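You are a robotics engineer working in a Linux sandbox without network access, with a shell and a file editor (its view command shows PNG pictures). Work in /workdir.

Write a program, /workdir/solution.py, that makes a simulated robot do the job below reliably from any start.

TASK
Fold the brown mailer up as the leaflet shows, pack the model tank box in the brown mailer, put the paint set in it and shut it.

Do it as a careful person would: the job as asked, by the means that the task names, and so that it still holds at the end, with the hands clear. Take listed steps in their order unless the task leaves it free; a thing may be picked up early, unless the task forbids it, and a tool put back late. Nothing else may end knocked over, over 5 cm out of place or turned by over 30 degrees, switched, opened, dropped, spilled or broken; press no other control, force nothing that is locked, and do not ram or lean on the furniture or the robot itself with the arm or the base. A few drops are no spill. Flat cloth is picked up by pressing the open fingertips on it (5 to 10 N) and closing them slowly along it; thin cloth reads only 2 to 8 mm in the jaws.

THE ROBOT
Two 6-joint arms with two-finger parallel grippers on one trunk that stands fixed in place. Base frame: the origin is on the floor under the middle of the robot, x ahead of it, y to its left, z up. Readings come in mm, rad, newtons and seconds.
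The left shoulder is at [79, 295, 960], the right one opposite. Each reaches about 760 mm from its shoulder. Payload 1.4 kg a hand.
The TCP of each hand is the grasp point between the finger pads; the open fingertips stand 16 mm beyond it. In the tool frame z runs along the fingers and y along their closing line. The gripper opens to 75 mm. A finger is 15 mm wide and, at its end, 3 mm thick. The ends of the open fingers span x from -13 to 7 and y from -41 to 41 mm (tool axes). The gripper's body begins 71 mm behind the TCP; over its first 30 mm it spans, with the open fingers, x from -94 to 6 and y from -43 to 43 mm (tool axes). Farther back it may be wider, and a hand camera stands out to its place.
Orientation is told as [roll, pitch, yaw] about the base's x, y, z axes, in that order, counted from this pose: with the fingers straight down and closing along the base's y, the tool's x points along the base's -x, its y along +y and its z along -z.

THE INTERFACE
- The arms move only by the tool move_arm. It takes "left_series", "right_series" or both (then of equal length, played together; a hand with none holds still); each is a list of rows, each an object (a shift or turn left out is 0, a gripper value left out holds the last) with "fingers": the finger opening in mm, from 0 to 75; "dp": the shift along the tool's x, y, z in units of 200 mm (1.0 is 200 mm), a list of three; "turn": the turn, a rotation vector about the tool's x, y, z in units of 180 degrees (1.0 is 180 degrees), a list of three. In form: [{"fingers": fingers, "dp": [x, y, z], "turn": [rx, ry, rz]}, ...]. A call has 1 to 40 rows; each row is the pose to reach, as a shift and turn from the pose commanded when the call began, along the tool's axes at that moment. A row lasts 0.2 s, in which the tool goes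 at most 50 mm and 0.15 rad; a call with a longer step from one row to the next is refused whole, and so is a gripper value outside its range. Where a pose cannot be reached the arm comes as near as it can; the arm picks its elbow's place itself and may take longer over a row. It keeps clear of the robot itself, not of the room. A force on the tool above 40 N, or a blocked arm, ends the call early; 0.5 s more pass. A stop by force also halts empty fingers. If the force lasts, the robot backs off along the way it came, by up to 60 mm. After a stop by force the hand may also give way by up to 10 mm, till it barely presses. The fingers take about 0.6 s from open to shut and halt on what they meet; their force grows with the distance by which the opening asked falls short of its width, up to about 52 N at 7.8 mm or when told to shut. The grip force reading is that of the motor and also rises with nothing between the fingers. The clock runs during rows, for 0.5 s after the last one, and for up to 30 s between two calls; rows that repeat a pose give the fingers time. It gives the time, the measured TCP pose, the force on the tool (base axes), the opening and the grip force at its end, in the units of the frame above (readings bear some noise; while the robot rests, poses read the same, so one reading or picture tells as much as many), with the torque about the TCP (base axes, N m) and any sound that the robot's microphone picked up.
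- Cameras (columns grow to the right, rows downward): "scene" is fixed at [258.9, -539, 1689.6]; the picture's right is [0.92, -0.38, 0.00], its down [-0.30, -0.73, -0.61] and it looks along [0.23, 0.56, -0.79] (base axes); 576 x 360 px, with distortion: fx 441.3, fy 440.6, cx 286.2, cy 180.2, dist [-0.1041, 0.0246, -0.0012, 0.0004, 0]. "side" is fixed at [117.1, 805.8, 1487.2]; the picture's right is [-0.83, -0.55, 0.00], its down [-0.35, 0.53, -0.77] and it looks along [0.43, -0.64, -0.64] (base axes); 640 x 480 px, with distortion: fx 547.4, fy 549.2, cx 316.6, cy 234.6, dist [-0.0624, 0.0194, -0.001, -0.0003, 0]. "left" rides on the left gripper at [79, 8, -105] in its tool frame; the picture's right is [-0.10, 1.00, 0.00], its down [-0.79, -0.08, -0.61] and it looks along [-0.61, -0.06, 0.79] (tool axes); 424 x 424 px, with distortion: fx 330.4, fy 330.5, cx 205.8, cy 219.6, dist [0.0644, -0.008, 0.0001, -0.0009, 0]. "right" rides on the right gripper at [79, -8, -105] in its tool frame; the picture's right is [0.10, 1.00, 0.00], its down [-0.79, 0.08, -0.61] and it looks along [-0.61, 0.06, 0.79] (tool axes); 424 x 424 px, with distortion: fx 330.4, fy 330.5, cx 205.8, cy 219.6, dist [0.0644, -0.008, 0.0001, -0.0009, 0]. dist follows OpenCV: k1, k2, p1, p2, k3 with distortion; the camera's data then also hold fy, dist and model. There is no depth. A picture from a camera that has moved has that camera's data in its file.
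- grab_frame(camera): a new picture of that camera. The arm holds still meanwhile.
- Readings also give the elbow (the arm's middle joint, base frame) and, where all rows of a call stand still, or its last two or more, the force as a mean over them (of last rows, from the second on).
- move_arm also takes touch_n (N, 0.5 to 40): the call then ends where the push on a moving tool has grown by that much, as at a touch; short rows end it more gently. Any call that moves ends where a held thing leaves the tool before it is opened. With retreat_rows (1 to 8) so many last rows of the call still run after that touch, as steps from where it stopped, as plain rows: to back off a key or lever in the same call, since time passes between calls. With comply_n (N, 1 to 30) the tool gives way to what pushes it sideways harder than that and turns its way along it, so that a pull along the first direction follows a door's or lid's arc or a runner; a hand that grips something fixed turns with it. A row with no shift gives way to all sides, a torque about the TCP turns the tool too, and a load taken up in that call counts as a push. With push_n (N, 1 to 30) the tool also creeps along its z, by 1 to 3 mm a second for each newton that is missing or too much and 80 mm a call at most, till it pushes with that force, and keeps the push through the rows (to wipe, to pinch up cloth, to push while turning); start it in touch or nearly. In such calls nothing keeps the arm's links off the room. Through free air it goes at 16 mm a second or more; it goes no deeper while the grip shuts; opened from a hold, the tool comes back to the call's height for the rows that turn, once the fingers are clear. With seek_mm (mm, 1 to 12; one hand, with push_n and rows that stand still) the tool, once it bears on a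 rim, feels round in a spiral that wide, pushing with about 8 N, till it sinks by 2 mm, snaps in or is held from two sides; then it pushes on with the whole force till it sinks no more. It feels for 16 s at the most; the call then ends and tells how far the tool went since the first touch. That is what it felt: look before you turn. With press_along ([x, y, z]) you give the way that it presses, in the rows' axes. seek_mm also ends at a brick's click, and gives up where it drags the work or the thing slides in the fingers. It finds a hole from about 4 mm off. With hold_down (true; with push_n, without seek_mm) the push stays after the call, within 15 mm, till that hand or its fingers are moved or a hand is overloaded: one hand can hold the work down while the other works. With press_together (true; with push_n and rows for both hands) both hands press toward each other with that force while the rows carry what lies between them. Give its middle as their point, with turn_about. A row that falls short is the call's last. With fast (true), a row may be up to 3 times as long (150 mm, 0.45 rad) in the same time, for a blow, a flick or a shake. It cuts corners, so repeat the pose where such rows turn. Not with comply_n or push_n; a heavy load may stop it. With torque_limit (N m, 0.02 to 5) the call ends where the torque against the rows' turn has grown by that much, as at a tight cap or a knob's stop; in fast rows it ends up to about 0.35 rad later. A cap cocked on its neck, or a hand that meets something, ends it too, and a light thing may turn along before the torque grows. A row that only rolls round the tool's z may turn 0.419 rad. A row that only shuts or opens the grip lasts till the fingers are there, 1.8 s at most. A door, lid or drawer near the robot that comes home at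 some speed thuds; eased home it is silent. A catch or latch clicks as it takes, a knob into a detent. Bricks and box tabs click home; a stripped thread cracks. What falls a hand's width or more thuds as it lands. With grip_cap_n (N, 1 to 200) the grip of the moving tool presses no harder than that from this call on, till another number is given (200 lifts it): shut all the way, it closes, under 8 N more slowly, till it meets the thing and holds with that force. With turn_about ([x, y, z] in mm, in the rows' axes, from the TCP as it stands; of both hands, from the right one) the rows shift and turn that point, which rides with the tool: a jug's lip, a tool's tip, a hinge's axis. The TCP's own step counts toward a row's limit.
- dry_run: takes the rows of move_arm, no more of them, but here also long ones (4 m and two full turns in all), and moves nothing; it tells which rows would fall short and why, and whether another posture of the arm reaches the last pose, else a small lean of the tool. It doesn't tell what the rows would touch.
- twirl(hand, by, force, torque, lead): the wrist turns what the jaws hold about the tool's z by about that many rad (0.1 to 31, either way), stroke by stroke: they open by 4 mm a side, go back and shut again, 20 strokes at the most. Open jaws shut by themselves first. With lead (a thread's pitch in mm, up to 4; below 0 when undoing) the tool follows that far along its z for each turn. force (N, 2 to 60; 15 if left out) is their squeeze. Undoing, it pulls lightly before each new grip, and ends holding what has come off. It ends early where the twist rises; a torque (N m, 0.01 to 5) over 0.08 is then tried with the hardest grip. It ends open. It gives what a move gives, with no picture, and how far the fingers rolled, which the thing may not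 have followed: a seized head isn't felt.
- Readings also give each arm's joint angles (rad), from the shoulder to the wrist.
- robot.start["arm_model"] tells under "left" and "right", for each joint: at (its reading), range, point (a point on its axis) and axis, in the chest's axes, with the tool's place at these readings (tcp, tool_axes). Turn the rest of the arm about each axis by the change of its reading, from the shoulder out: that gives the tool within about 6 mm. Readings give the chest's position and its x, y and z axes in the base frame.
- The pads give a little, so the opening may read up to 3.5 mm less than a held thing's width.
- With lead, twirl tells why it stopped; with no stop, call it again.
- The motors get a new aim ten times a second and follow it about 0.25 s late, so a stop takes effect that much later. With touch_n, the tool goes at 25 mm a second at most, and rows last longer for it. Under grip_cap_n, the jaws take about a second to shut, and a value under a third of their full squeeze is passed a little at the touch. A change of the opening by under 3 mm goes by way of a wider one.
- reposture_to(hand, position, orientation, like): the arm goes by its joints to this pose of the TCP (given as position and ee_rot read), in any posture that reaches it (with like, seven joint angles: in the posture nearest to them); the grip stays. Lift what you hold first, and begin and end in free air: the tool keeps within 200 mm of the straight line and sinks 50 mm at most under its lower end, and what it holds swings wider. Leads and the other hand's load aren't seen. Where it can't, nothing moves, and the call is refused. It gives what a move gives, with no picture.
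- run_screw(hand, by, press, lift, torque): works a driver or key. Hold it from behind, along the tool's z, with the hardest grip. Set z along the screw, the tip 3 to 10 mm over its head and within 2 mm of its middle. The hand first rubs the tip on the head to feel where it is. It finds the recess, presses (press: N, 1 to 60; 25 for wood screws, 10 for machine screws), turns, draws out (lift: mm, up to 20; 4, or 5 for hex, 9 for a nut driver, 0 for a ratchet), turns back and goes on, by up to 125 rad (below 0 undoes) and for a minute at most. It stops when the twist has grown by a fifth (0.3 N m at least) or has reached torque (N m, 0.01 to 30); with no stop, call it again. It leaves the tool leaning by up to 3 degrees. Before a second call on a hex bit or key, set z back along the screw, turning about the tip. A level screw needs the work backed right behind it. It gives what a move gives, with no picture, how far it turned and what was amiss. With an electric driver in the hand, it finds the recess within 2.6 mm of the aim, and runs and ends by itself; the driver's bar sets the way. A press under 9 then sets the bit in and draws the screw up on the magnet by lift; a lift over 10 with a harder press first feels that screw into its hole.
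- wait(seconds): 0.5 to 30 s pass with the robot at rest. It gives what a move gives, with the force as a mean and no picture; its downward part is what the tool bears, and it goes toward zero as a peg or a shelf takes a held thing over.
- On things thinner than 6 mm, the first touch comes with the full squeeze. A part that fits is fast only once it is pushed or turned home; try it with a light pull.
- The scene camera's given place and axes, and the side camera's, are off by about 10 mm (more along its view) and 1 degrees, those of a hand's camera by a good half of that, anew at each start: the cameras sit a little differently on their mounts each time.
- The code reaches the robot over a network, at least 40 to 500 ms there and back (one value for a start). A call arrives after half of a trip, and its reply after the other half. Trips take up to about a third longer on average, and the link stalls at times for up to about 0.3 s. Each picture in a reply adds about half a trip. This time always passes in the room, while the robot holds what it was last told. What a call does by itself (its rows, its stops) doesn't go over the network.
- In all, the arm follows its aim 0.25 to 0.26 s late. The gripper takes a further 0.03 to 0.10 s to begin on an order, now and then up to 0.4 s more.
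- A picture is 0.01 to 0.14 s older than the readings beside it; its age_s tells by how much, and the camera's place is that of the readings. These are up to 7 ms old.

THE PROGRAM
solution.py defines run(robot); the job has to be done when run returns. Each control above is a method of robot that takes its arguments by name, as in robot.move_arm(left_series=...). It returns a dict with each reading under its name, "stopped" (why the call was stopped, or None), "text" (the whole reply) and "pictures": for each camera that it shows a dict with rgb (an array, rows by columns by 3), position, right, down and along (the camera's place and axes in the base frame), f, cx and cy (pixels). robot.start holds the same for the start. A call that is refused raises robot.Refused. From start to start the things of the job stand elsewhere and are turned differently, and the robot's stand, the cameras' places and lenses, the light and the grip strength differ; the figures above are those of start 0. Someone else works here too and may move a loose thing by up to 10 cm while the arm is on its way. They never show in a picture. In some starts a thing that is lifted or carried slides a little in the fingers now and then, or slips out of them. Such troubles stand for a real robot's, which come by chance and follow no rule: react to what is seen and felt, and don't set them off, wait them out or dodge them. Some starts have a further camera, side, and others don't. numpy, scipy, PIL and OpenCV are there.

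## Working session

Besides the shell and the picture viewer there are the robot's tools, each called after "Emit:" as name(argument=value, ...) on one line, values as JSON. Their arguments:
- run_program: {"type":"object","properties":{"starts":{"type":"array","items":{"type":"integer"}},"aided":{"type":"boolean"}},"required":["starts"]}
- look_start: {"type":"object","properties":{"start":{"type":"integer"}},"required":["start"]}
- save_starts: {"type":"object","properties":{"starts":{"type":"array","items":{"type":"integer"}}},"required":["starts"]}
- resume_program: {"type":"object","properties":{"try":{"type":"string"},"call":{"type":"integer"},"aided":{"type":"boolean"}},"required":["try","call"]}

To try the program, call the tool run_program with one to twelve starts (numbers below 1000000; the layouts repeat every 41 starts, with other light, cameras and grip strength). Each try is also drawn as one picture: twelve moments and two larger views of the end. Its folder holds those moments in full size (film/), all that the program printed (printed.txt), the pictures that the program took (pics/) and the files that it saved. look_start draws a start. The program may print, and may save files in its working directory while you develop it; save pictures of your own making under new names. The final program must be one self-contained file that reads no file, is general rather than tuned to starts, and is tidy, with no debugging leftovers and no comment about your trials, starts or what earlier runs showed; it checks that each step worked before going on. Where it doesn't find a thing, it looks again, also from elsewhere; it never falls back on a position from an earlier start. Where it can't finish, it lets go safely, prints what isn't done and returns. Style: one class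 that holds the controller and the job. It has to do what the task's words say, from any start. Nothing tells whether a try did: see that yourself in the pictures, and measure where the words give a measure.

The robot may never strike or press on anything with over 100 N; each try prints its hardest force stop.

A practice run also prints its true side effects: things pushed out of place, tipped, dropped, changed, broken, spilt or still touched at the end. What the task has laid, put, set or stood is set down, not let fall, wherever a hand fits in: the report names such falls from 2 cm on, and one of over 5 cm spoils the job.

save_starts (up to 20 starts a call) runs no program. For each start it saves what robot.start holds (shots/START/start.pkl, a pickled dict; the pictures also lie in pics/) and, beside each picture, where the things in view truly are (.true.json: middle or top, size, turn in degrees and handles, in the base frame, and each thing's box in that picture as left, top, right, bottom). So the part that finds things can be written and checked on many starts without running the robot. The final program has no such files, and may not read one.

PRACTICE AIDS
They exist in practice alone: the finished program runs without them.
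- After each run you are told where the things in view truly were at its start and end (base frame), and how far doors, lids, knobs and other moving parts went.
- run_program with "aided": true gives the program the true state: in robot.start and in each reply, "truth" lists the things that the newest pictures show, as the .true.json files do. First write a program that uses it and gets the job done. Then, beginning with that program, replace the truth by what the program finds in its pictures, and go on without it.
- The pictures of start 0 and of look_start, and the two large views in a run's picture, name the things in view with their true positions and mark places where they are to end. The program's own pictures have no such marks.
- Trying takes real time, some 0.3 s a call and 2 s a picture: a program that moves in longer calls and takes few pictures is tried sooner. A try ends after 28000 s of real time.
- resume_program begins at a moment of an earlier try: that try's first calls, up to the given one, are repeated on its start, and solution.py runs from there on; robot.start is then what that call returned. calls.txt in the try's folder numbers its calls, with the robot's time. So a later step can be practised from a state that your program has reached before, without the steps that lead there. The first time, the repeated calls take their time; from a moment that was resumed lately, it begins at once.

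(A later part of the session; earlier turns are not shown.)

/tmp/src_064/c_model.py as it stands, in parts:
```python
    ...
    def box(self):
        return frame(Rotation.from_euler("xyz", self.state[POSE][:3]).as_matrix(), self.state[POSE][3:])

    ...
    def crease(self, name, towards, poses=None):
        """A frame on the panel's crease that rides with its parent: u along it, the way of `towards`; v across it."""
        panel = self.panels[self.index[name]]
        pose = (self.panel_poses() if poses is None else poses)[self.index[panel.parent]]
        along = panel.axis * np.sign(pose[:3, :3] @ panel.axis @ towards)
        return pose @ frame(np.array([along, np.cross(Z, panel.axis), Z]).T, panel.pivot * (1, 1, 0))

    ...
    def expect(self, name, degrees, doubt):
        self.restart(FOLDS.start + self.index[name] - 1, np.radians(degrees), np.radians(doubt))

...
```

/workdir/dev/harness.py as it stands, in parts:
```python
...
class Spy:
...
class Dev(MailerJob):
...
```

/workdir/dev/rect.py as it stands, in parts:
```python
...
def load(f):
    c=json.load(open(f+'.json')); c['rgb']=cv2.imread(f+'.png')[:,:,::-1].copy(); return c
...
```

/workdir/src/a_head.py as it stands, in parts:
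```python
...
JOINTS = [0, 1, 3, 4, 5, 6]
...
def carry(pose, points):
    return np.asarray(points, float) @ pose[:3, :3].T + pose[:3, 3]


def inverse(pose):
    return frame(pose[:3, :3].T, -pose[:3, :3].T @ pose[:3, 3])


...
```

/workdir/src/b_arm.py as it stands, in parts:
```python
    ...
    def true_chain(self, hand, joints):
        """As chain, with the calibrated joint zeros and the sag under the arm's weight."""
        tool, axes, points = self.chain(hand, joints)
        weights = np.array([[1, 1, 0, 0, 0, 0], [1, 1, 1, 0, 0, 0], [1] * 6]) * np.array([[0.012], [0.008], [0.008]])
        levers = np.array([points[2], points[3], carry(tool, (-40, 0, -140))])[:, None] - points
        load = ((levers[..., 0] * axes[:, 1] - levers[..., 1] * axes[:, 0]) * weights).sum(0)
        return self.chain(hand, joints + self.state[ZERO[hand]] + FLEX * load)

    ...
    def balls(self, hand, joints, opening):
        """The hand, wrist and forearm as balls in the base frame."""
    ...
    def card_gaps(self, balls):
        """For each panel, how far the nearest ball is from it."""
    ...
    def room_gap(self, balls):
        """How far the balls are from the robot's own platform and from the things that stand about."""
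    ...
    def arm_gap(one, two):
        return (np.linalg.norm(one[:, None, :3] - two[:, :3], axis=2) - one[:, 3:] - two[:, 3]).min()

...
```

```bash
cd /workdir; sh dev/p.sh 066_start53 | tail -50; ls runs/066_start53/pics | tail -50; cat dev/mont.py dev/rd.py dev/go.sh dev/mock.py dev/mk.py dev/p.sh
```

```text
[357 t713] fold_wing:1083.4 l(111,37,112) m(1,-2,-0) F(-1,1,-2) g62.0/0 
[359 t718] LOOK wings 
== checkpoint wingl call 363
[377 t747] LOOK wings x=378 yaw=-98
[380 t753] fold_wing:1077.1 r(123,110,112) m(1,-2,-1) F(0,1,2) g53.9/0 
[384 t758] fold_wing:1080.3 r(119,66,111) m(-0,-3,-3) F(2,3,-0) g54.0/0 back=90 rw=18
[386 t760] fold_wing:1080.6 r(84,51,118) m(1,2,-2) F(3,4,-2) g54.0/0 lid=1 rw=80
[388 t764] fold_wing:1081.3 r(30,42,111) m(-3,-8,-1) F(2,-1,1) g40.3/1 lid=-2 rw=146
[390 t766] fold_wing:1082.1 r(29,61,110) m(-4,-8,-3) F(-1,-3,0) g17.3/1 back=82 lid=3 rw=171
[392 t769] fold_wing:1083.3 r(61,39,113) m(0,0,0) F(-1,3,-0) g61.6/0 rw=92
[394 t772] fold_wing:1083.4 r(111,37,111) m(0,-2,-2) F(-2,-0,-2) g61.6/0 
[396 t776] LOOK wings 
== checkpoint wingr call 400
[402 t787] LOOK shut lid=1
[411 t803] bend_tuck:1104.1 r(23,73,197) m(2,0,1) F(-1,4,3) g39.8/0 
[416 t809] bend_tuck:1110.3 r(22,89,183) m(1,-4,1) F(-1,2,8) g2.1/54 lid=-16 tuck=44
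[418 t812] bend_tuck:1110.6 r(21,82,162) m(0,1,-1) F(0,-0,7) g2.1/54 lid=-24 tuck=95
[420 t814] bend_tuck:1110.8 r(22,80,156) m(0,1,0) F(1,1,7) g2.1/54 tuck=106
[422 t816] bend_tuck:1111.2 r(21,48,184) m(-0,2,1) F(1,0,0) g2.1/54 lid=-1 tuck=60
[425 t820] bend_tuck:1113.1 r(21,9,215) m(-1,-1,1) F(-2,3,-1) g36.0/0 lid=-7 tuck=56
[427 t824] LOOK shut 
== checkpoint tuck call 427
[432 t833] shut_lid:1133.1 r(22,76,187) m(2,0,-2) F(-1,3,0) g70.1/0 tuck=54
[434 t835] shut_lid:1133.2 r(22,61,172) m(2,0,-8) F(-3,5,0) g70.1/0 
[436 t837] shut_lid:1133.3 r(26,54,153) m(5,4,-14) F(-3,4,0) g70.1/0 
[438 t839] shut_lid:1133.4 r(26,53,141) m(5,14,-12) F(-2,6,0) g60.2/0 lid=-5
[440 t841] shut_lid:1133.5 r(25,45,127) m(5,17,-12) F(-2,3,2) g52.2/0 back=86 lid=-3
[442 t843] shut_lid:1133.6 r(26,32,124) m(5,22,-1) F(-2,3,2) g45.2/0 back=91 lid=2 tuck=57
[444 t845] shut_lid:1133.7 r(26,15,116) m(5,21,6) F(0,4,0) g42.4/1 lid=19
[446 t847] shut_lid:1133.8 r(24,0,100) m(3,15,8) F(2,1,3) g42.4/1 lid=36
[448 t850] shut_lid:1135.1 r(22,-5,104) m(2,22,12) F(4,0,6) g47.5/10 lid=30 tuck=36 x=375
[450 t852] shut_lid:1135.2 r(20,-3,107) m(-1,31,16) F(3,0,7) g54.7/10 lid=21 tuck=39 x=373 yaw=-100
[452 t855] shut_lid:1135.3 r(18,2,96) m(-2,39,15) F(3,1,10) g55.7/14 lid=14 tuck=65 rt=78 ri=101 x=370 yaw=-102
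[454 t856] shut_lid:1135.4 r(17,0,93) m(-3,39,20) F(4,2,16) g57.8/15 tuck=67 y=-12
[456 t858] shut_lid:1135.5 r(20,-2,91) m(-0,36,17) F(2,2,21) g57.7/15 
  TXT 457 stopped in row 7 (right hand): the held thing left the tool; the commanded pose is now the measured one
  TXT 458 stopped in row 1 (right hand): the held thing left the tool; the commanded pose is now the measured one
TROUBLE a move was cut short: stopped in row 1 (right hand): the held thing left the tool; the commanded pose is now the measured one
  File "solution.py", line 1283, in script
    front(d); wing(d); back(d); sides(d); pack(d); wings(d); shut(d)
                                                             ~~~~^^^
  File "solution.py", line 1273, in shut
    d.shut_lid('right'); d.look('right')
    ~~~~~~~~~~^^^^^^^^^
  File "solution.py", line 1136, in shut_lid
    self.lift_off(hand, 50)
    ~~~~~~~~~~~~~^^^^^^^^^^

[460 t862] at trouble back=90 lid=10 tuck=57 lfe=90 lbe=90 lo=90 lt=81 li=98 lw=92 rt=78 ri=101 rw=91 x=344 y=-12 yaw=-104
real s 1456
447_right.json
447_right.png
449_right.json
449_right.png
455_right.json
455_right.png
465_right.json
465_right.png
470_right.json
470_right.png
472_right.json
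472_right.png
474_right.json
474_right.png
476_right.json
476_right.png
479_right.json
479_right.png
481_right.json
481_right.png
486_right.json
486_right.png
489_right.json
489_right.png
491_right.json
491_right.png
493_right.json
493_right.png
495_right.json
495_right.png
497_right.json
497_right.png
499_right.json
499_right.png
501_right.json
501_right.png
503_right.json
503_right.png
505_right.json
505_right.png
507_right.json
507_right.png
509_right.json
509_right.png
511_right.json
511_right.png
514_left.json
514_left.png
515_right.json
515_right.png
import sys,cv2,glob,numpy as np,os
# mont.py cols size files...
cols=int(sys.argv[1]); w=int(sys.argv[2]); fs=sys.argv[3:]
ims=[]
for f in fs:
    im=cv2.imread(f); im=cv2.resize(im,(w,int(round(im.shape[0]*w/im.shape[1]))),interpolation=cv2.INTER_CUBIC if w>im.shape[1] else cv2.INTER_AREA)
    cv2.putText(im,os.path.basename(f)[:-4],(3,14),0,0.5,(0,255,255),1); ims.append(im)
rows=[]
for i in range(0,len(ims),cols):
    g=ims[i:i+cols]; h=max(x.shape[0] for x in g)
    g=[np.pad(x,((0,h-x.shape[0]),(0,0),(0,0))) for x in g]
    while len(g)<cols: g.append(g[0]*0)
    rows.append(np.hstack(g))
cv2.imwrite('/tmp/m.png',np.vstack(rows))
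import pickle,sys,glob,numpy as np
R=pickle.load(open(glob.glob(f'/workdir/runs/{sys.argv[1]}*')[0]+'/read.pkl','rb')); a,b=map(int,sys.argv[2:4])
for n,k,r in R:
    if a<=n<=b and k!='grab_frame': print(n,*[f"| {np.round(r[h+'_position']).astype(int)} {np.degrees(r[h+'_ee_rot']).round(1)} F{np.round(r[h+'_contact_force']).astype(int)} g{r[h+'_opening']:.1f}/{r[h+'_grip_force']:.0f}" for h in(sys.argv[4:] or('left','right'))])
cd /workdir; python dev/mk.py "$@" && python dev/mock.py 2>&1| cut -c1-130 | grep -E "TROUB|Error|File|cannot|room-|room1?[0-9] |ARM-|ARM1?[0-9] |J.:[0-9] |BODY [a-z]*:-"
"offline dry run of solution.py with perfect arms: prints margins per call"
import sys,pickle,numpy as np,traceback
G={}; exec(compile(open('/workdir/solution.py').read().replace('MOCK=False','MOCK=True'),'solution.py','exec'),G); globals().update({k:v for k,v in G.items() if not k.startswith('__')})
class Rb:
    class Refused(Exception): pass
    start=pickle.load(open('/workdir/shots/6/start.pkl','rb'))
def play(s,tracks,cap=None):
    N=len(next(iter(tracks.values()))); best={}; rep=[]
    for k in range(N):
        for h,t in tracks.items(): s.joints[h],s.opening[h],s.wrench[h]=t[k]
        for h in tracks:
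            q=s.joints[h]; b=s.balls(h,q,s.opening[h]); g=s.gaps(h,q,s.opening[h]); e=s.arms[h]['range']; m=np.degrees(np.minimum(q-e[:,0],e[:,1]-q)); cg=s.card_gaps(b); nf=len(s.hull(h,0))-27
            B=best.setdefault(h,dict(j=np.full(6,999.),g=np.full(4,999.),c=np.full(17,999.),cb=np.full(17,999.),t=999))
            B['j']=np.minimum(B['j'],m); B['g']=np.minimum(B['g'],g); B['c']=np.minimum(B['c'],cg); B['cb']=np.minimum(B['cb'],s.card_gaps(b[nf:])); B['t']=min(B['t'],(b[nf:,2]-b[nf:,3]).min()-750)
    f=[x for x in traceback.extract_stack() if x.filename=='solution.py' and x.name not in('move','travel','grip','run','park')][-1]
    for h,B in best.items():
        j=B['j'].argmin(); nm=lambda c,t:','.join(f"{short(s.panels[i].name)}:{c[i]:.0f}" for i in np.argsort(c)[:4] if c[i]<t)
        print(f"{f.name}:{f.lineno} {h[0]} n{N} J{JOINTS[j]+1}:{B['j'][j]:.0f}",f"room{B['g'][2]:.0f}"*int(B['g'][2]<40),f"ARM{B['g'][3]:.0f}"*int(B['g'][3]<40),f"bodytable{B['t']:.0f}"*int(B['t']<25),'fing',nm(B['c'],6),'| BODY '+nm(B['cb'],14) if B['cb'].min()<14 else '')
    s.reading=dict(s.reading); s.rows=getattr(s,'rows',0)+N+4
    for h in HANDS: s.reading[h+'_opening']=max(3,s.opening[h])+8*(s.opening[h] in(45,35)); s.reading[h+'_grip_force']=50
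Dev.play=play; Dev.anchor=lambda s,h:None; Dev.settle=lambda s,*h:None; Dev.read_joints=lambda s,h:s.joints[h] if hasattr(s,'joints') and h in s.joints else MailerJob.read_joints(s,h)
Dev.snap=lambda s,c:None; Dev.fit=lambda s,*a,**k:200; Dev.learn_fingertips=lambda s,*a:None
if __name__=='__main__': G['run'](Rb())
"mk.py script [run tag] -> solution.py"
import sys,glob,pickle,zlib,base64
src=''.join(open(f).read() for f in sorted(glob.glob('/workdir/src/[a-y]_*.py')))
if sys.argv[1]=='final': open('/workdir/solution.py','w').write(src+open('/workdir/src/z_tail.py').read()); sys.exit()
st='STATE=None;CALL=0'
if len(sys.argv)>2:
    d=glob.glob(f'/workdir/runs/{sys.argv[2]}*')[0]; n,b=pickle.load(open(d+'/saves.pkl','rb'))[sys.argv[3]]; st=f"STATE={base64.b64encode(zlib.compress(b))!r};CALL={n}"; print('resume',d,n)
open('/workdir/solution.py','w').write(src+'\nMOCK=False;'+st+'\n'+open('/workdir/dev/harness.py').read()+open('/workdir/dev/common.py').read()+open(f'/workdir/dev/{sys.argv[1]}.py').read())
cat /workdir/runs/$1*/printed.txt | cut -c1-200 | sed 's/(\[[0-9., -]*\], [-0-9.]*, 0)//; s/np.float64//'
```

```bash
cd /workdir/runs/066_start53/pics; python ../../../dev/mont.py 4 380 481_right.png 486_right.png 489_right.png 491_right.png 493_right.png 495_right.png 497_right.png 499_right.png 501_right.png 503_right.png 507_right.png 515_right.png
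```

```text
(no output)
```

View /tmp/m.png

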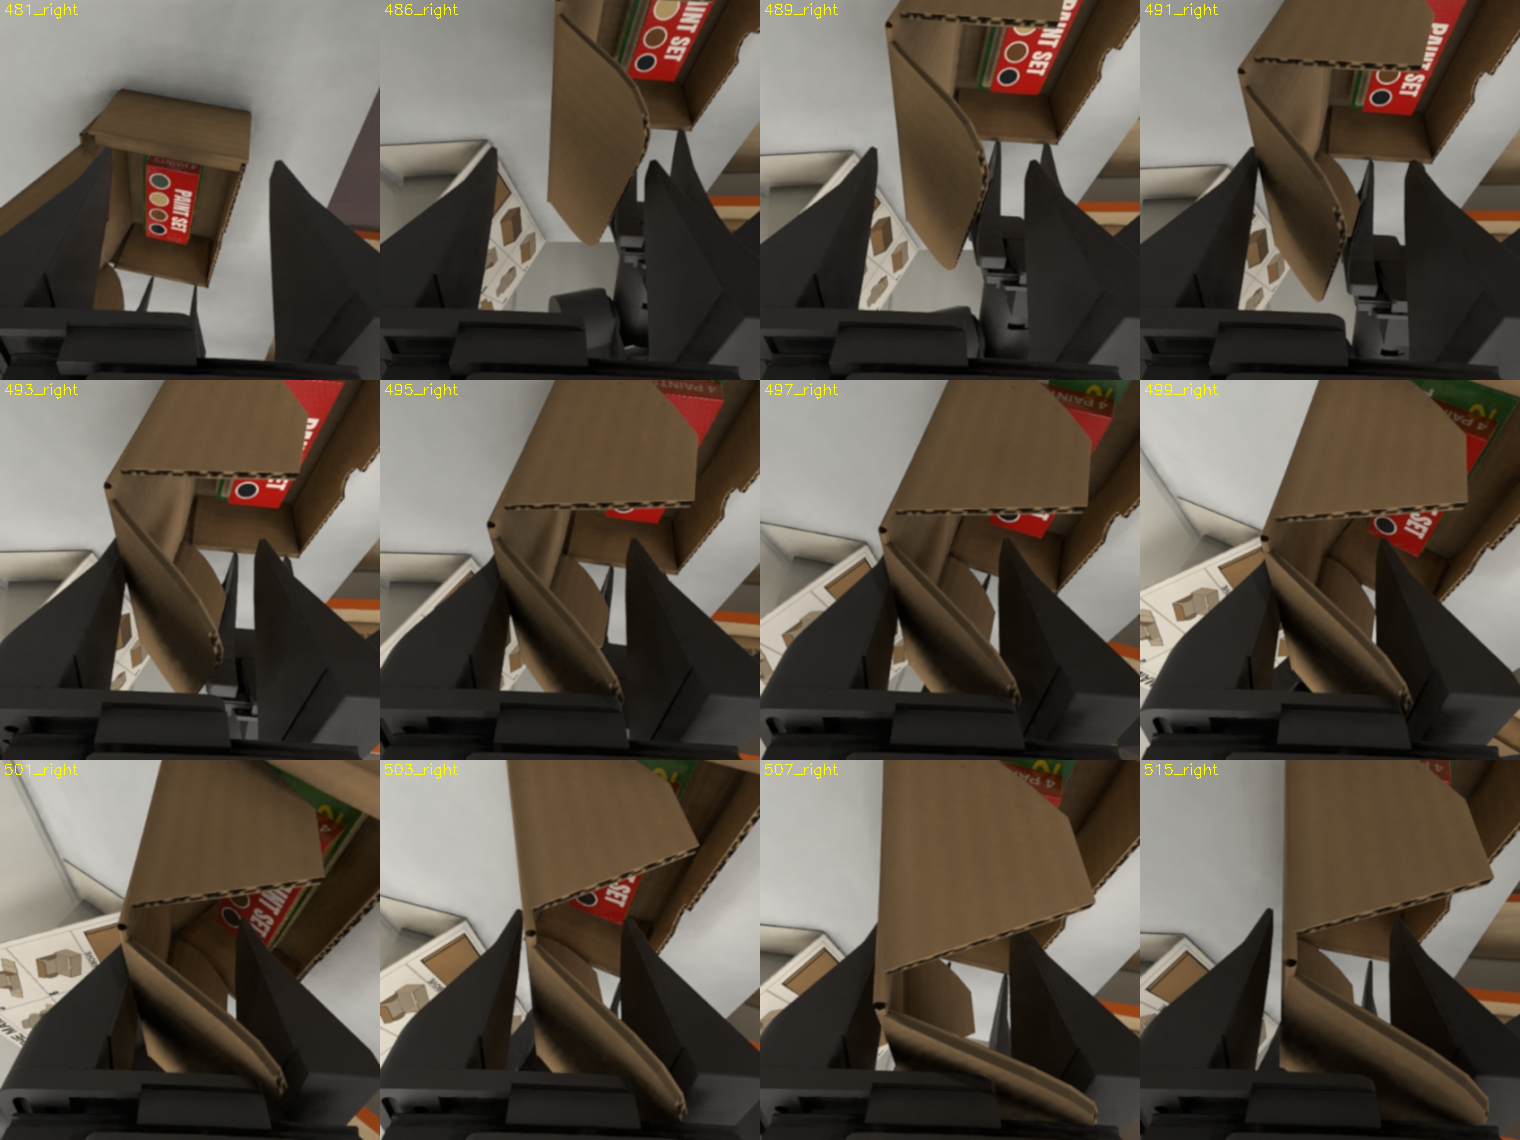

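```bash
cd /workdir; cat > dev/s25.py <<'E'
import pickle,glob,sys,numpy as np
sys.path.insert(0,'dev'); from mock import *
for d in sorted(glob.glob('runs/066*')):
    R=pickle.load(open(d+'/read.pkl','rb')); S=pickle.load(open(d+'/saves.pkl','rb'))
    if 'back' not in S: continue
    a,b=S['lifted'][0],S['back'][0]; st=pickle.loads(S['lifted'][1]); D=Dev(Spy(Rb())); D.__dict__.update(st); print(d)
    for n,k,r in R:
        if a+5<=n<=b-3 and k=='move_arm':
            q=np.array(r['right_joint angles'])[JOINTS]; p=carry(inverse(D.crease('back',-V))@D.true_chain('right',q)[0],(7,0,15))
            print(n,p.round(1),'r %.1f a %.1f'%(np.hypot(p[1],p[2]-1.5),np.degrees(np.arctan2(p[2]-1.5,p[1]))),np.round(r['right_contact_force']),np.round(r['left_contact_force']))
E
python dev/s25.py; for s in 6 61 44 53; do sh dev/p.sh 066_start$s | grep -E "press_b|LOOK (back|wing)|leant|sides" | head -9; done; ls runs/066_start53; cat shots/6/pics/*scene*.true.json | python -c "
import json,sys
for t in json.load(sys.stdin):
    if 'lid' in t['name'] or 'tuck' in t['name']: print(t)" | cut -c1-420
```

```text
runs/066_start44
128 [ 70.  117.   53.1] r 127.9 a 23.8 [ 5. -2. -2.] [-0. -0. 10.]
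129 [ 64.6 -22.6 108.9] r 109.8 a 101.9 [ 5. -2. -2.] [-1.  0. 10.]
130 [ 55.9 -52.   37.4] r 63.2 a 145.3 [ 2. -1. 19.] [-1.  0. 10.]
131 [ 56.7 -56.8  32.1] r 64.6 a 151.7 [ 2. -1. 22.] [-1. -0. 10.]
132 [ 57.1 -59.9  29.1] r 66.0 a 155.2 [ 3.  0. 23.] [-1.  0. 10.]
133 [149.1  26.3  80.9] r 83.6 a 71.7 [-4.  4.  1.] [-1.  1. 11.]
runs/066_start53
114 [ 69.8 116.4  54.2] r 127.8 a 24.4 [-3. -0.  1.] [ 3.  1. 10.]
115 [ 66.1 -21.6 107.2] r 107.9 a 101.5 [ 3. -1. -1.] [ 3.  2. 10.]
116 [ 59.3 -49.6  39.3] r 62.4 a 142.7 [-1. -5. 22.] [ 1.  0. 11.]
117 [ 61.4 -54.7  33.4] r 63.3 a 149.7 [ 1. -6. 24.] [ 3.  1. 10.]
118 [ 62.  -57.9  29.5] r 64.3 a 154.2 [ 2. -2. 25.] [ 3.  1. 10.]
119 [149.4  28.1  80.5] r 83.9 a 70.4 [-2.  1.  1.] [ 2.  2. 11.]
runs/066_start6
117 [ 70.3 117.7  50.2] r 127.4 a 22.5 [ 3. -1. -3.] [ 1. -1.  9.]
118 [ 67.8 -21.6 107. ] r 107.7 a 101.6 [ 3. -2. -1.] [ 1. -0.  8.]
119 [ 65.4 -49.9  38.2] r 62.0 a 143.7 [-2. -7. 25.] [-0. -0.  9.]
120 [ 66.4 -54.2  33.6] r 63.0 a 149.3 [ 2. -7. 26.] [ 1.  0. 10.]
121 [ 67.8 -58.2  27.9] r 63.9 a 155.6 [ 1. -6. 26.] [ 0. -0. 10.]
122 [151.3  28.4  81.9] r 85.2 a 70.5 [-4.  2.  2.] [ 0.  0. 10.]
runs/066_start61
103 [ 70.8 120.1  52.4] r 130.4 a 22.9 [-2. -1.  1.] [ 1. -0.  8.]
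104 [ 65.2 -22.9 106.8] r 107.8 a 102.2 [ 4. -1. -0.] [-0.  0.  9.]
105 [ 65.1 -51.7  37.7] r 63.1 a 145.0 [ 0. -7. 24.] [ 0. -1.  8.]
106 [ 67.2 -56.9  31.4] r 64.3 a 152.3 [ 2. -7. 26.] [ 0. -0.  8.]
107 [ 68.4 -60.2  27.3] r 65.5 a 156.8 [ 0. -5. 26.] [ 0. -1.  9.]
108 [149.7  27.3  81.4] r 84.4 a 71.2 [-1.  1. -2.] [-0.  0.  9.]
[91 t138] LOOK wing front=90 x=360 y=-27
  TXT 106 the left forearm leant on something, up to 4 N
[112 t181] LOOK wing back=34 y=-25 yaw=-102
[125 t219] LOOK back lbe=-12 rbe=-12 rw=2 x=358
[138 t236] LOOK sides front=89 back=77 x=375 y=-28 yaw=-91
[160 t291] LOOK sides back=65 rfe=89 rbe=86 x=373
[164 t309] LOOK sides back=81
[186 t350] LOOK sides ro=50 rt=36 ri=68 y=-30 yaw=-93
[194 t359] LOOK sides ro=47
[78 t126] LOOK wing front=90 x=358 y=29 yaw=-99
  TXT 92 the left forearm leant on something, up to 4 N
[98 t171] LOOK wing back=34 y=31 yaw=-101
[111 t211] LOOK back lbe=-13 rbe=-13 rw=2 x=356
[125 t230] LOOK sides front=89 back=78 x=375 y=28 yaw=-89
[145 t285] LOOK sides back=70 rfe=89 rbe=90
[149 t302] LOOK sides back=82 x=373
[169 t343] LOOK sides back=80 rbe=88 ro=48 rt=39 ri=65 x=377 y=26
[177 t353] LOOK sides rbe=90
[102 t166] LOOK wing front=89 x=370 y=-73
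[123 t210] LOOK wing back=36
[136 t249] LOOK back lbe=-11 rbe=-11 rw=2
[150 t268] LOOK sides front=89 back=76 x=385 y=-75 yaw=-92
[171 t324] LOOK sides back=70 rfe=90 rbe=87
[175 t342] LOOK sides back=81
[198 t385] LOOK sides back=80 ro=48 rt=37 ri=67 x=388
[205 t394] LOOK sides ro=46
[213 t404] LOOK sides 
[88 t149] LOOK wing front=90 x=360 y=-16
[109 t195] LOOK wing back=36 y=-12 yaw=-102
[122 t237] LOOK back lbe=-14 rbe=-14 rw=2
[136 t258] LOOK sides front=89 back=78 x=376 y=-18 yaw=-91
[157 t317] LOOK sides back=72 rfe=90 rbe=90 x=374
[161 t335] LOOK sides back=83
[184 t381] LOOK sides ro=90 rt=78 ri=101 x=377
[192 t392] LOOK sides rt=80 ri=100
[208 t418] LOOK sides x=373 y=-14
calls.txt
film
film.png
log.pkl
pics
printed.txt
read.pkl
saves.pkl
solution.pyTraceback (most recent call last):
  File "<string>", line 4, in <module>
    if 'lid' in t['name'] or 'tuck' in t['name']: print(t)
                ~^^^^^^^^
TypeError: string indices must be integers, not 'str'
```

```bash
cd /workdir; ls runs | tail -12 | tr '\n' ' '; for d in runs/064*; do grep -E "press_b|LOOK (back|wing)|leant" $d/printed.txt | cut -c1-170| sed -n 3,14p; echo; done; python - <<'E'
import json,glob
j=json.load(open(glob.glob('/workdir/shots/6/pics/*scene*.true.json')[0])); print(j.keys() if isinstance(j,dict) else 0)
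for t in j[list(j)[-1]] if isinstance(j[list(j)[-1]],list) else []:
    if 'r lid' in t['name'] or 'tuck' in t['name']: print(str(t)[:500])
E
```

```text
063_start20 063_start32 063_start6 064_start20 064_start32 064_start6 065_start6 066_start44 066_start53 066_start56 066_start6 066_start61 [119 t197] press_bac:848.2 r(69,179,52) m(-1,1,-1) F(-1,3,-1) g0.3/39 rw=2
[121 t200] press_bac:849.3 r(68,124,102) m(1,-1,-2) F(-0,4,-1) g0.3/39 back=59 lid=3 lo=2 rw=8 tilt=2
[123 t202] press_bac:849.6 r(67,37,106) m(3,-4,-8) F(-1,6,-1) g0.3/40 back=100 lid=5 lo=-0 rw=2 tilt=0
[125 t205] press_bac:851.3 r(66,10,49) m(4,9,-7) F(2,-1,3) g0.3/39 back=136 lid=3 rbe=-2
[127 t207] press_bac:851.5 r(67,8,36) m(6,-6,7) F(7,2,24) g0.3/39 back=143 lid=2 lbe=-10 rbe=-10
[129 t208] press_bac:853.1 r(69,3,30) m(7,-10,5) F(7,2,24) g0.3/40 back=147 lbe=-22 rbe=-22
[131 t209] press_bac:853.1 r(69,-0,26) m(8,-13,0) F(5,3,25) g0.3/39 back=151 lbe=-31 rbe=-31 x=362
[133 t211] press_bac:856.3 r(64,17,47) m(3,-10,-3) F(-2,3,1) g0.3/39 back=134 lbe=-15 rbe=-15
[135 t213] press_bac:856.6 r(62,76,73) m(1,1,-1) F(-0,-3,2) g0.3/39 back=84
[137 t215] press_bac:856.7 r(150,88,82) m(1,0,-1) F(-1,-1,-1) g0.3/40 
[140 t225] LOOK back 

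[110 t180] press_bac:848.2 r(72,179,51) m(3,0,-2) F(2,2,1) g0.0/44 rw=2
[112 t182] press_bac:849.3 r(69,126,103) m(2,1,-1) F(1,5,-1) g0.0/44 back=58 lid=3 lo=2 rw=8 tilt=2
[114 t185] press_bac:849.6 r(66,38,108) m(3,-2,-6) F(-1,5,-2) g0.0/44 back=99 lid=6 lo=-0 rw=2 tilt=0
[116 t187] press_bac:851.3 r(65,11,48) m(3,11,-8) F(1,0,2) g0.0/44 back=136 lid=3 lbe=-2 rbe=-2
[118 t189] press_bac:851.5 r(61,9,38) m(-0,-5,9) F(4,0,21) g0.0/44 back=142 lbe=-9 rbe=-9 yaw=-103
[120 t190] press_bac:853.1 r(62,4,32) m(1,-9,6) F(5,1,25) g0.0/44 back=147 lbe=-20 rbe=-20
[122 t191] press_bac:853.1 r(63,2,28) m(2,-11,3) F(4,3,26) g0.0/43 back=150 lbe=-29 rbe=-29 x=366
[124 t193] press_bac:856.3 r(62,19,49) m(0,-8,-1) F(-1,-0,2) g0.0/44 back=132 lbe=-13 rbe=-13
[126 t195] press_bac:856.6 r(61,76,73) m(-1,1,-1) F(-0,-3,1) g0.0/44 back=83 lid=1
[128 t197] press_bac:856.7 r(150,88,81) m(0,1,-1) F(-1,-4,0) g0.0/44 
[131 t207] LOOK back 

[112 t183] LOOK wing back=35
[118 t197] press_bac:848.2 r(69,176,51) m(-0,-2,-2) F(1,1,-0) g0.1/40 rw=5
[120 t200] press_bac:849.3 r(69,124,103) m(1,-1,-1) F(1,6,-1) g0.1/40 back=58 lid=3 lo=2 rw=11 tilt=2
[122 t202] press_bac:849.6 r(66,38,107) m(2,-3,-7) F(1,4,-1) g0.1/40 back=99 lid=5 lo=-0 rw=5 x=362 tilt=0
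[124 t205] press_bac:851.3 r(65,8,50) m(3,7,-6) F(1,1,3) g0.1/40 back=136 lid=4
[126 t207] press_bac:851.5 r(57,7,37) m(-5,-7,8) F(2,-1,22) g0.1/40 back=143 lid=2 lbe=-10 rbe=-10
[128 t208] press_bac:853.1 r(58,2,32) m(-4,-10,6) F(1,1,23) g0.1/40 back=147 lbe=-21 rbe=-21
[130 t209] press_bac:853.1 r(59,-1,28) m(-3,-13,3) F(0,0,25) g0.1/40 back=150 lbe=-30 rbe=-30
[132 t211] press_bac:856.3 r(60,18,49) m(-1,-9,-0) F(-1,-1,3) g0.1/40 back=130 lbe=-13 rbe=-13
[134 t214] press_bac:856.6 r(63,75,74) m(1,-0,-1) F(-0,-3,1) g0.1/40 back=83
[136 t216] press_bac:856.7 r(150,87,81) m(0,-1,-2) F(-2,-3,0) g0.1/40 
[139 t226] LOOK back 

dict_keys(['time_s', 'things'])
```

```bash
cd /workdir; cat > dev/s26.py <<'E'
import pickle,glob,sys,numpy as np
sys.path.insert(0,'dev'); from mock import *
for d in sorted(glob.glob('runs/066*')):
    R=pickle.load(open(d+'/read.pkl','rb')); S=pickle.load(open(d+'/saves.pkl','rb'))
    if 'lifted' not in S: continue
    b=S['lifted'][0]; st=pickle.loads(S['lifted'][1]); D=Dev(Spy(Rb())); D.__dict__.update(st); print(d,b)
    for n,k,r in R:
        if 'leant' in r['text'] or n==b-7:
            q=np.array(r['left_joint angles'])[JOINTS]; B=D.balls('left',q,52)
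            for back in (70,80,88):
                D.expect('back',back,1); D.expect('lid',8,1); g=D.card_gaps(B[-12:]); g2=D.card_gaps(B[-19:-12])
                print(n,'leant' in r['text'],back,D.panels[g.argmin()].name,g.min().round(),D.panels[g2.argmin()].name,g2.min().round(),'room',D.room_gap(B).round(), 'arm',D.arm_gap(B,D.balls('right',np.array(r['right_joint angles'])[JOINTS],0)).round())
    print(carry(inverse(D.box()),B[-12:,:3]).round().tolist())
E
python dev/s26.py;python - <<'E'
import json,glob
j=json.load(open(glob.glob('/workdir/shots/6/pics/*scene*.true.json')[0]))
for t in j['things']:
    if 'r lid' in t['name'] or 'tuck' in t['name']: print(str(t)[:400])
E
```

```text
runs/066_start44 123
116 False 70 tuck 22.0 left inner 22.0 room 73.0 arm 203.0
116 False 80 tuck -9.0 left inner 22.0 room 73.0 arm 203.0
116 False 88 tuck -19.0 left wing 19.0 room 73.0 arm 203.0
[[-148.0, -67.0, 154.0], [-133.0, -39.0, 165.0], [-119.0, -11.0, 177.0], [-104.0, 17.0, 188.0], [-90.0, 45.0, 199.0], [-130.0, -33.0, 246.0], [-148.0, -67.0, 279.0], [-162.0, -94.0, 306.0], [-176.0, -121.0, 332.0], [-190.0, -148.0, 359.0], [-204.0, -175.0, 385.0], [-218.0, -202.0, 411.0]]
runs/066_start53 109
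102 False 70 tuck 21.0 left inner 22.0 room 79.0 arm 199.0
102 False 80 tuck -7.0 left inner 22.0 room 79.0 arm 199.0
102 False 88 tuck -13.0 left wing 22.0 room 79.0 arm 199.0
[[-139.0, -75.0, 160.0], [-128.0, -44.0, 168.0], [-117.0, -14.0, 177.0], [-106.0, 16.0, 186.0], [-95.0, 47.0, 194.0], [-123.0, -32.0, 248.0], [-135.0, -66.0, 284.0], [-145.0, -92.0, 313.0], [-154.0, -119.0, 342.0], [-164.0, -146.0, 370.0], [-173.0, -173.0, 399.0], [-183.0, -199.0, 428.0]]
runs/066_start6 112
105 False 70 tuck 20.0 left inner 22.0 room 78.0 arm 198.0
105 False 80 tuck -8.0 left inner 22.0 room 78.0 arm 198.0
105 False 88 tuck -13.0 left wing 20.0 room 78.0 arm 198.0
106 True 70 tuck 20.0 left inner 22.0 room 77.0 arm 132.0
106 True 80 tuck -7.0 left inner 22.0 room 77.0 arm 132.0
106 True 88 tuck -12.0 left wing 21.0 room 77.0 arm 132.0
[[-142.0, -73.0, 160.0], [-130.0, -42.0, 169.0], [-119.0, -13.0, 177.0], [-107.0, 17.0, 186.0], [-96.0, 48.0, 195.0], [-125.0, -31.0, 249.0], [-138.0, -64.0, 284.0], [-148.0, -91.0, 312.0], [-159.0, -118.0, 340.0], [-169.0, -145.0, 369.0], [-179.0, -172.0, 397.0], [-189.0, -199.0, 425.0]]
runs/066_start61 98
91 False 70 lid 16.0 left inner 23.0 room 81.0 arm 197.0
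91 False 80 tuck -5.0 left inner 23.0 room 81.0 arm 197.0
91 False 88 lid -6.0 left wing 18.0 room 81.0 arm 197.0
92 True 70 lid 18.0 left inner 22.0 room 82.0 arm 132.0
92 True 80 tuck -4.0 left inner 22.0 room 82.0 arm 132.0
92 True 88 lid -6.0 left wing 20.0 room 82.0 arm 132.0
[[-134.0, -76.0, 165.0], [-126.0, -44.0, 171.0], [-118.0, -12.0, 178.0], [-110.0, 19.0, 184.0], [-101.0, 51.0, 191.0], [-121.0, -26.0, 250.0], [-130.0, -59.0, 287.0], [-137.0, -86.0, 317.0], [-144.0, -112.0, 347.0], [-151.0, -139.0, 376.0], [-157.0, -165.0, 406.0], [-164.0, -192.0, 436.0]]
```

```bash
cd /workdir; grep -B3 -A12 "out of reach" runs/066_start56/printed.txt | cut -c1-330 | head -30; python - <<'E'
import pickle,glob,numpy as np,collections,re
c=collections.Counter()
for d in sorted(glob.glob('/workdir/runs/0[456]*')):
    try: R=pickle.load(open(d+'/read.pkl','rb'))
    except: continue
    for n,k,r in R:
        for l in r['text'].split('\n'):
            if k=='move_arm' and l.strip() and not l.startswith(('left_','right_','chest','clock')): c[re.sub(r'-?[\d.]+','#',l)[:260]]+=1
for l,n in c.most_common(): print(n,l)
R=pickle.load(open('/workdir/runs/066_start56/read.pkl','rb'))
for n,k,r in R[-6:]: print(n,k,np.degrees(r['right_joint angles']).round(),np.round(r['right_position']))
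E
```

```text
[99 t146] LOOK wing front=89 x=359 y=-55 yaw=-103
[110 t165]  front=66 rw=27 x=361
  TXT 114 the left forearm leant on something, up to 4 N
  TXT 116 right hand out of reach, approached as far as the arm can: row 1 (row 1: the arm can't take that pose from this posture; short by 0.0 mm and 0.052 rad)
TROUBLE a move was cut short: a pose was out of reach
  File "solution.py", line 1283, in script
    front(d); wing(d); back(d); sides(d); pack(d); wings(d); shut(d)
              ~~~~^^^
  File "solution.py", line 1242, in wing
    d.lift_back(); d.look('right'); d.save('lifted')
    ~~~~~~~~~~~^^
  File "solution.py", line 837, in lift_back
    self.grip("right", 30, cap=200, rest=2)
    ~~~~~~~~~^^^^^^^^^^^^^^^^^^^^^^^^^^^^^^

[118 t181] at trouble front=66 back=39 rw=6 x=358 y=-54 yaw=-105
real s 301Traceback (most recent call last):
  File "<stdin>", line 7, in <module>
KeyError: 'text'
```

```bash
cd /workdir; python - <<'E'
import pickle,glob,numpy as np,collections,re
c=collections.Counter()
for d in sorted(glob.glob('/workdir/runs/0[456]*')):
    try: R=pickle.load(open(d+'/read.pkl','rb'))
    except: continue
    for n,k,r in R:
        for l in r.get('text','').split('\n'):
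            if k=='move_arm' and l.strip() and not l.startswith(('left_','right_','chest','clock')): c[re.sub(r'-?[\d.]+','#',l)[:260]]+=1
for l,n in c.most_common(): print(n,l)
R=pickle.load(open('/workdir/runs/066_start56/read.pkl','rb'))
for n,k,r in R[-6:]: print(n,k,np.degrees(r['right_joint angles']).round(),np.round(r['right_position']),np.degrees(r['right_ee_rot']).round(1))
S=pickle.load(open('/workdir/shots/6/start.pkl','rb')); print(np.degrees(S['arm_model']['right']['range']).round().tolist())
E
grep -n "^11[456]" runs/066_start56/calls.txt | cut -c1-300
```

```text
1975 right joints allow a turn about the tool's z of: [#, #]
1266 left joints allow a turn about the tool's z of: [#, #]
288 stops so far: #, the hardest at # N
6 heard: click
5 the left forearm leant on something, up to # N
4 stopped in row # (right hand): the force on the tool passed its limit at # N (the readings are from after the stop); the commanded pose is now the measured one
4 stopped in row # (left hand): the held thing left the tool; the commanded pose is now the measured one
4 stopped in row # (right hand): the held thing left the tool; the commanded pose is now the measured one
2 right hand out of reach, approached as far as the arm can: row # (row #: the arm can't take that pose from this posture; short by # mm and # rad)
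113 move_arm [ -7.  50.   0. 114. -26.  40.  39.] [ 502. -209.  765.] [ 60.6  -9.4 -31.1]
114 move_arm [ 15. -10.   0. 153. -13.  72. -22.] [ 365. -180.  876.] [ -9.6 -51.7  50.6]
115 move_arm [ -9.  41.   0. 107.  16.  19. -25.] [ 456. -209.  833.] [ 65.5 -39.6   1.7]
116 move_arm [ -9.  41.   0. 107.  16.  20. -25.] [ 456. -208.  833.] [ 65.4 -39.5   1.8]
114:114 174.8 s move_arm
115:115 178.8 s move_arm
116:116 180.7 s move_armTraceback (most recent call last):
  File "<stdin>", line 11, in <module>
KeyError: 'right_joint angles'
```

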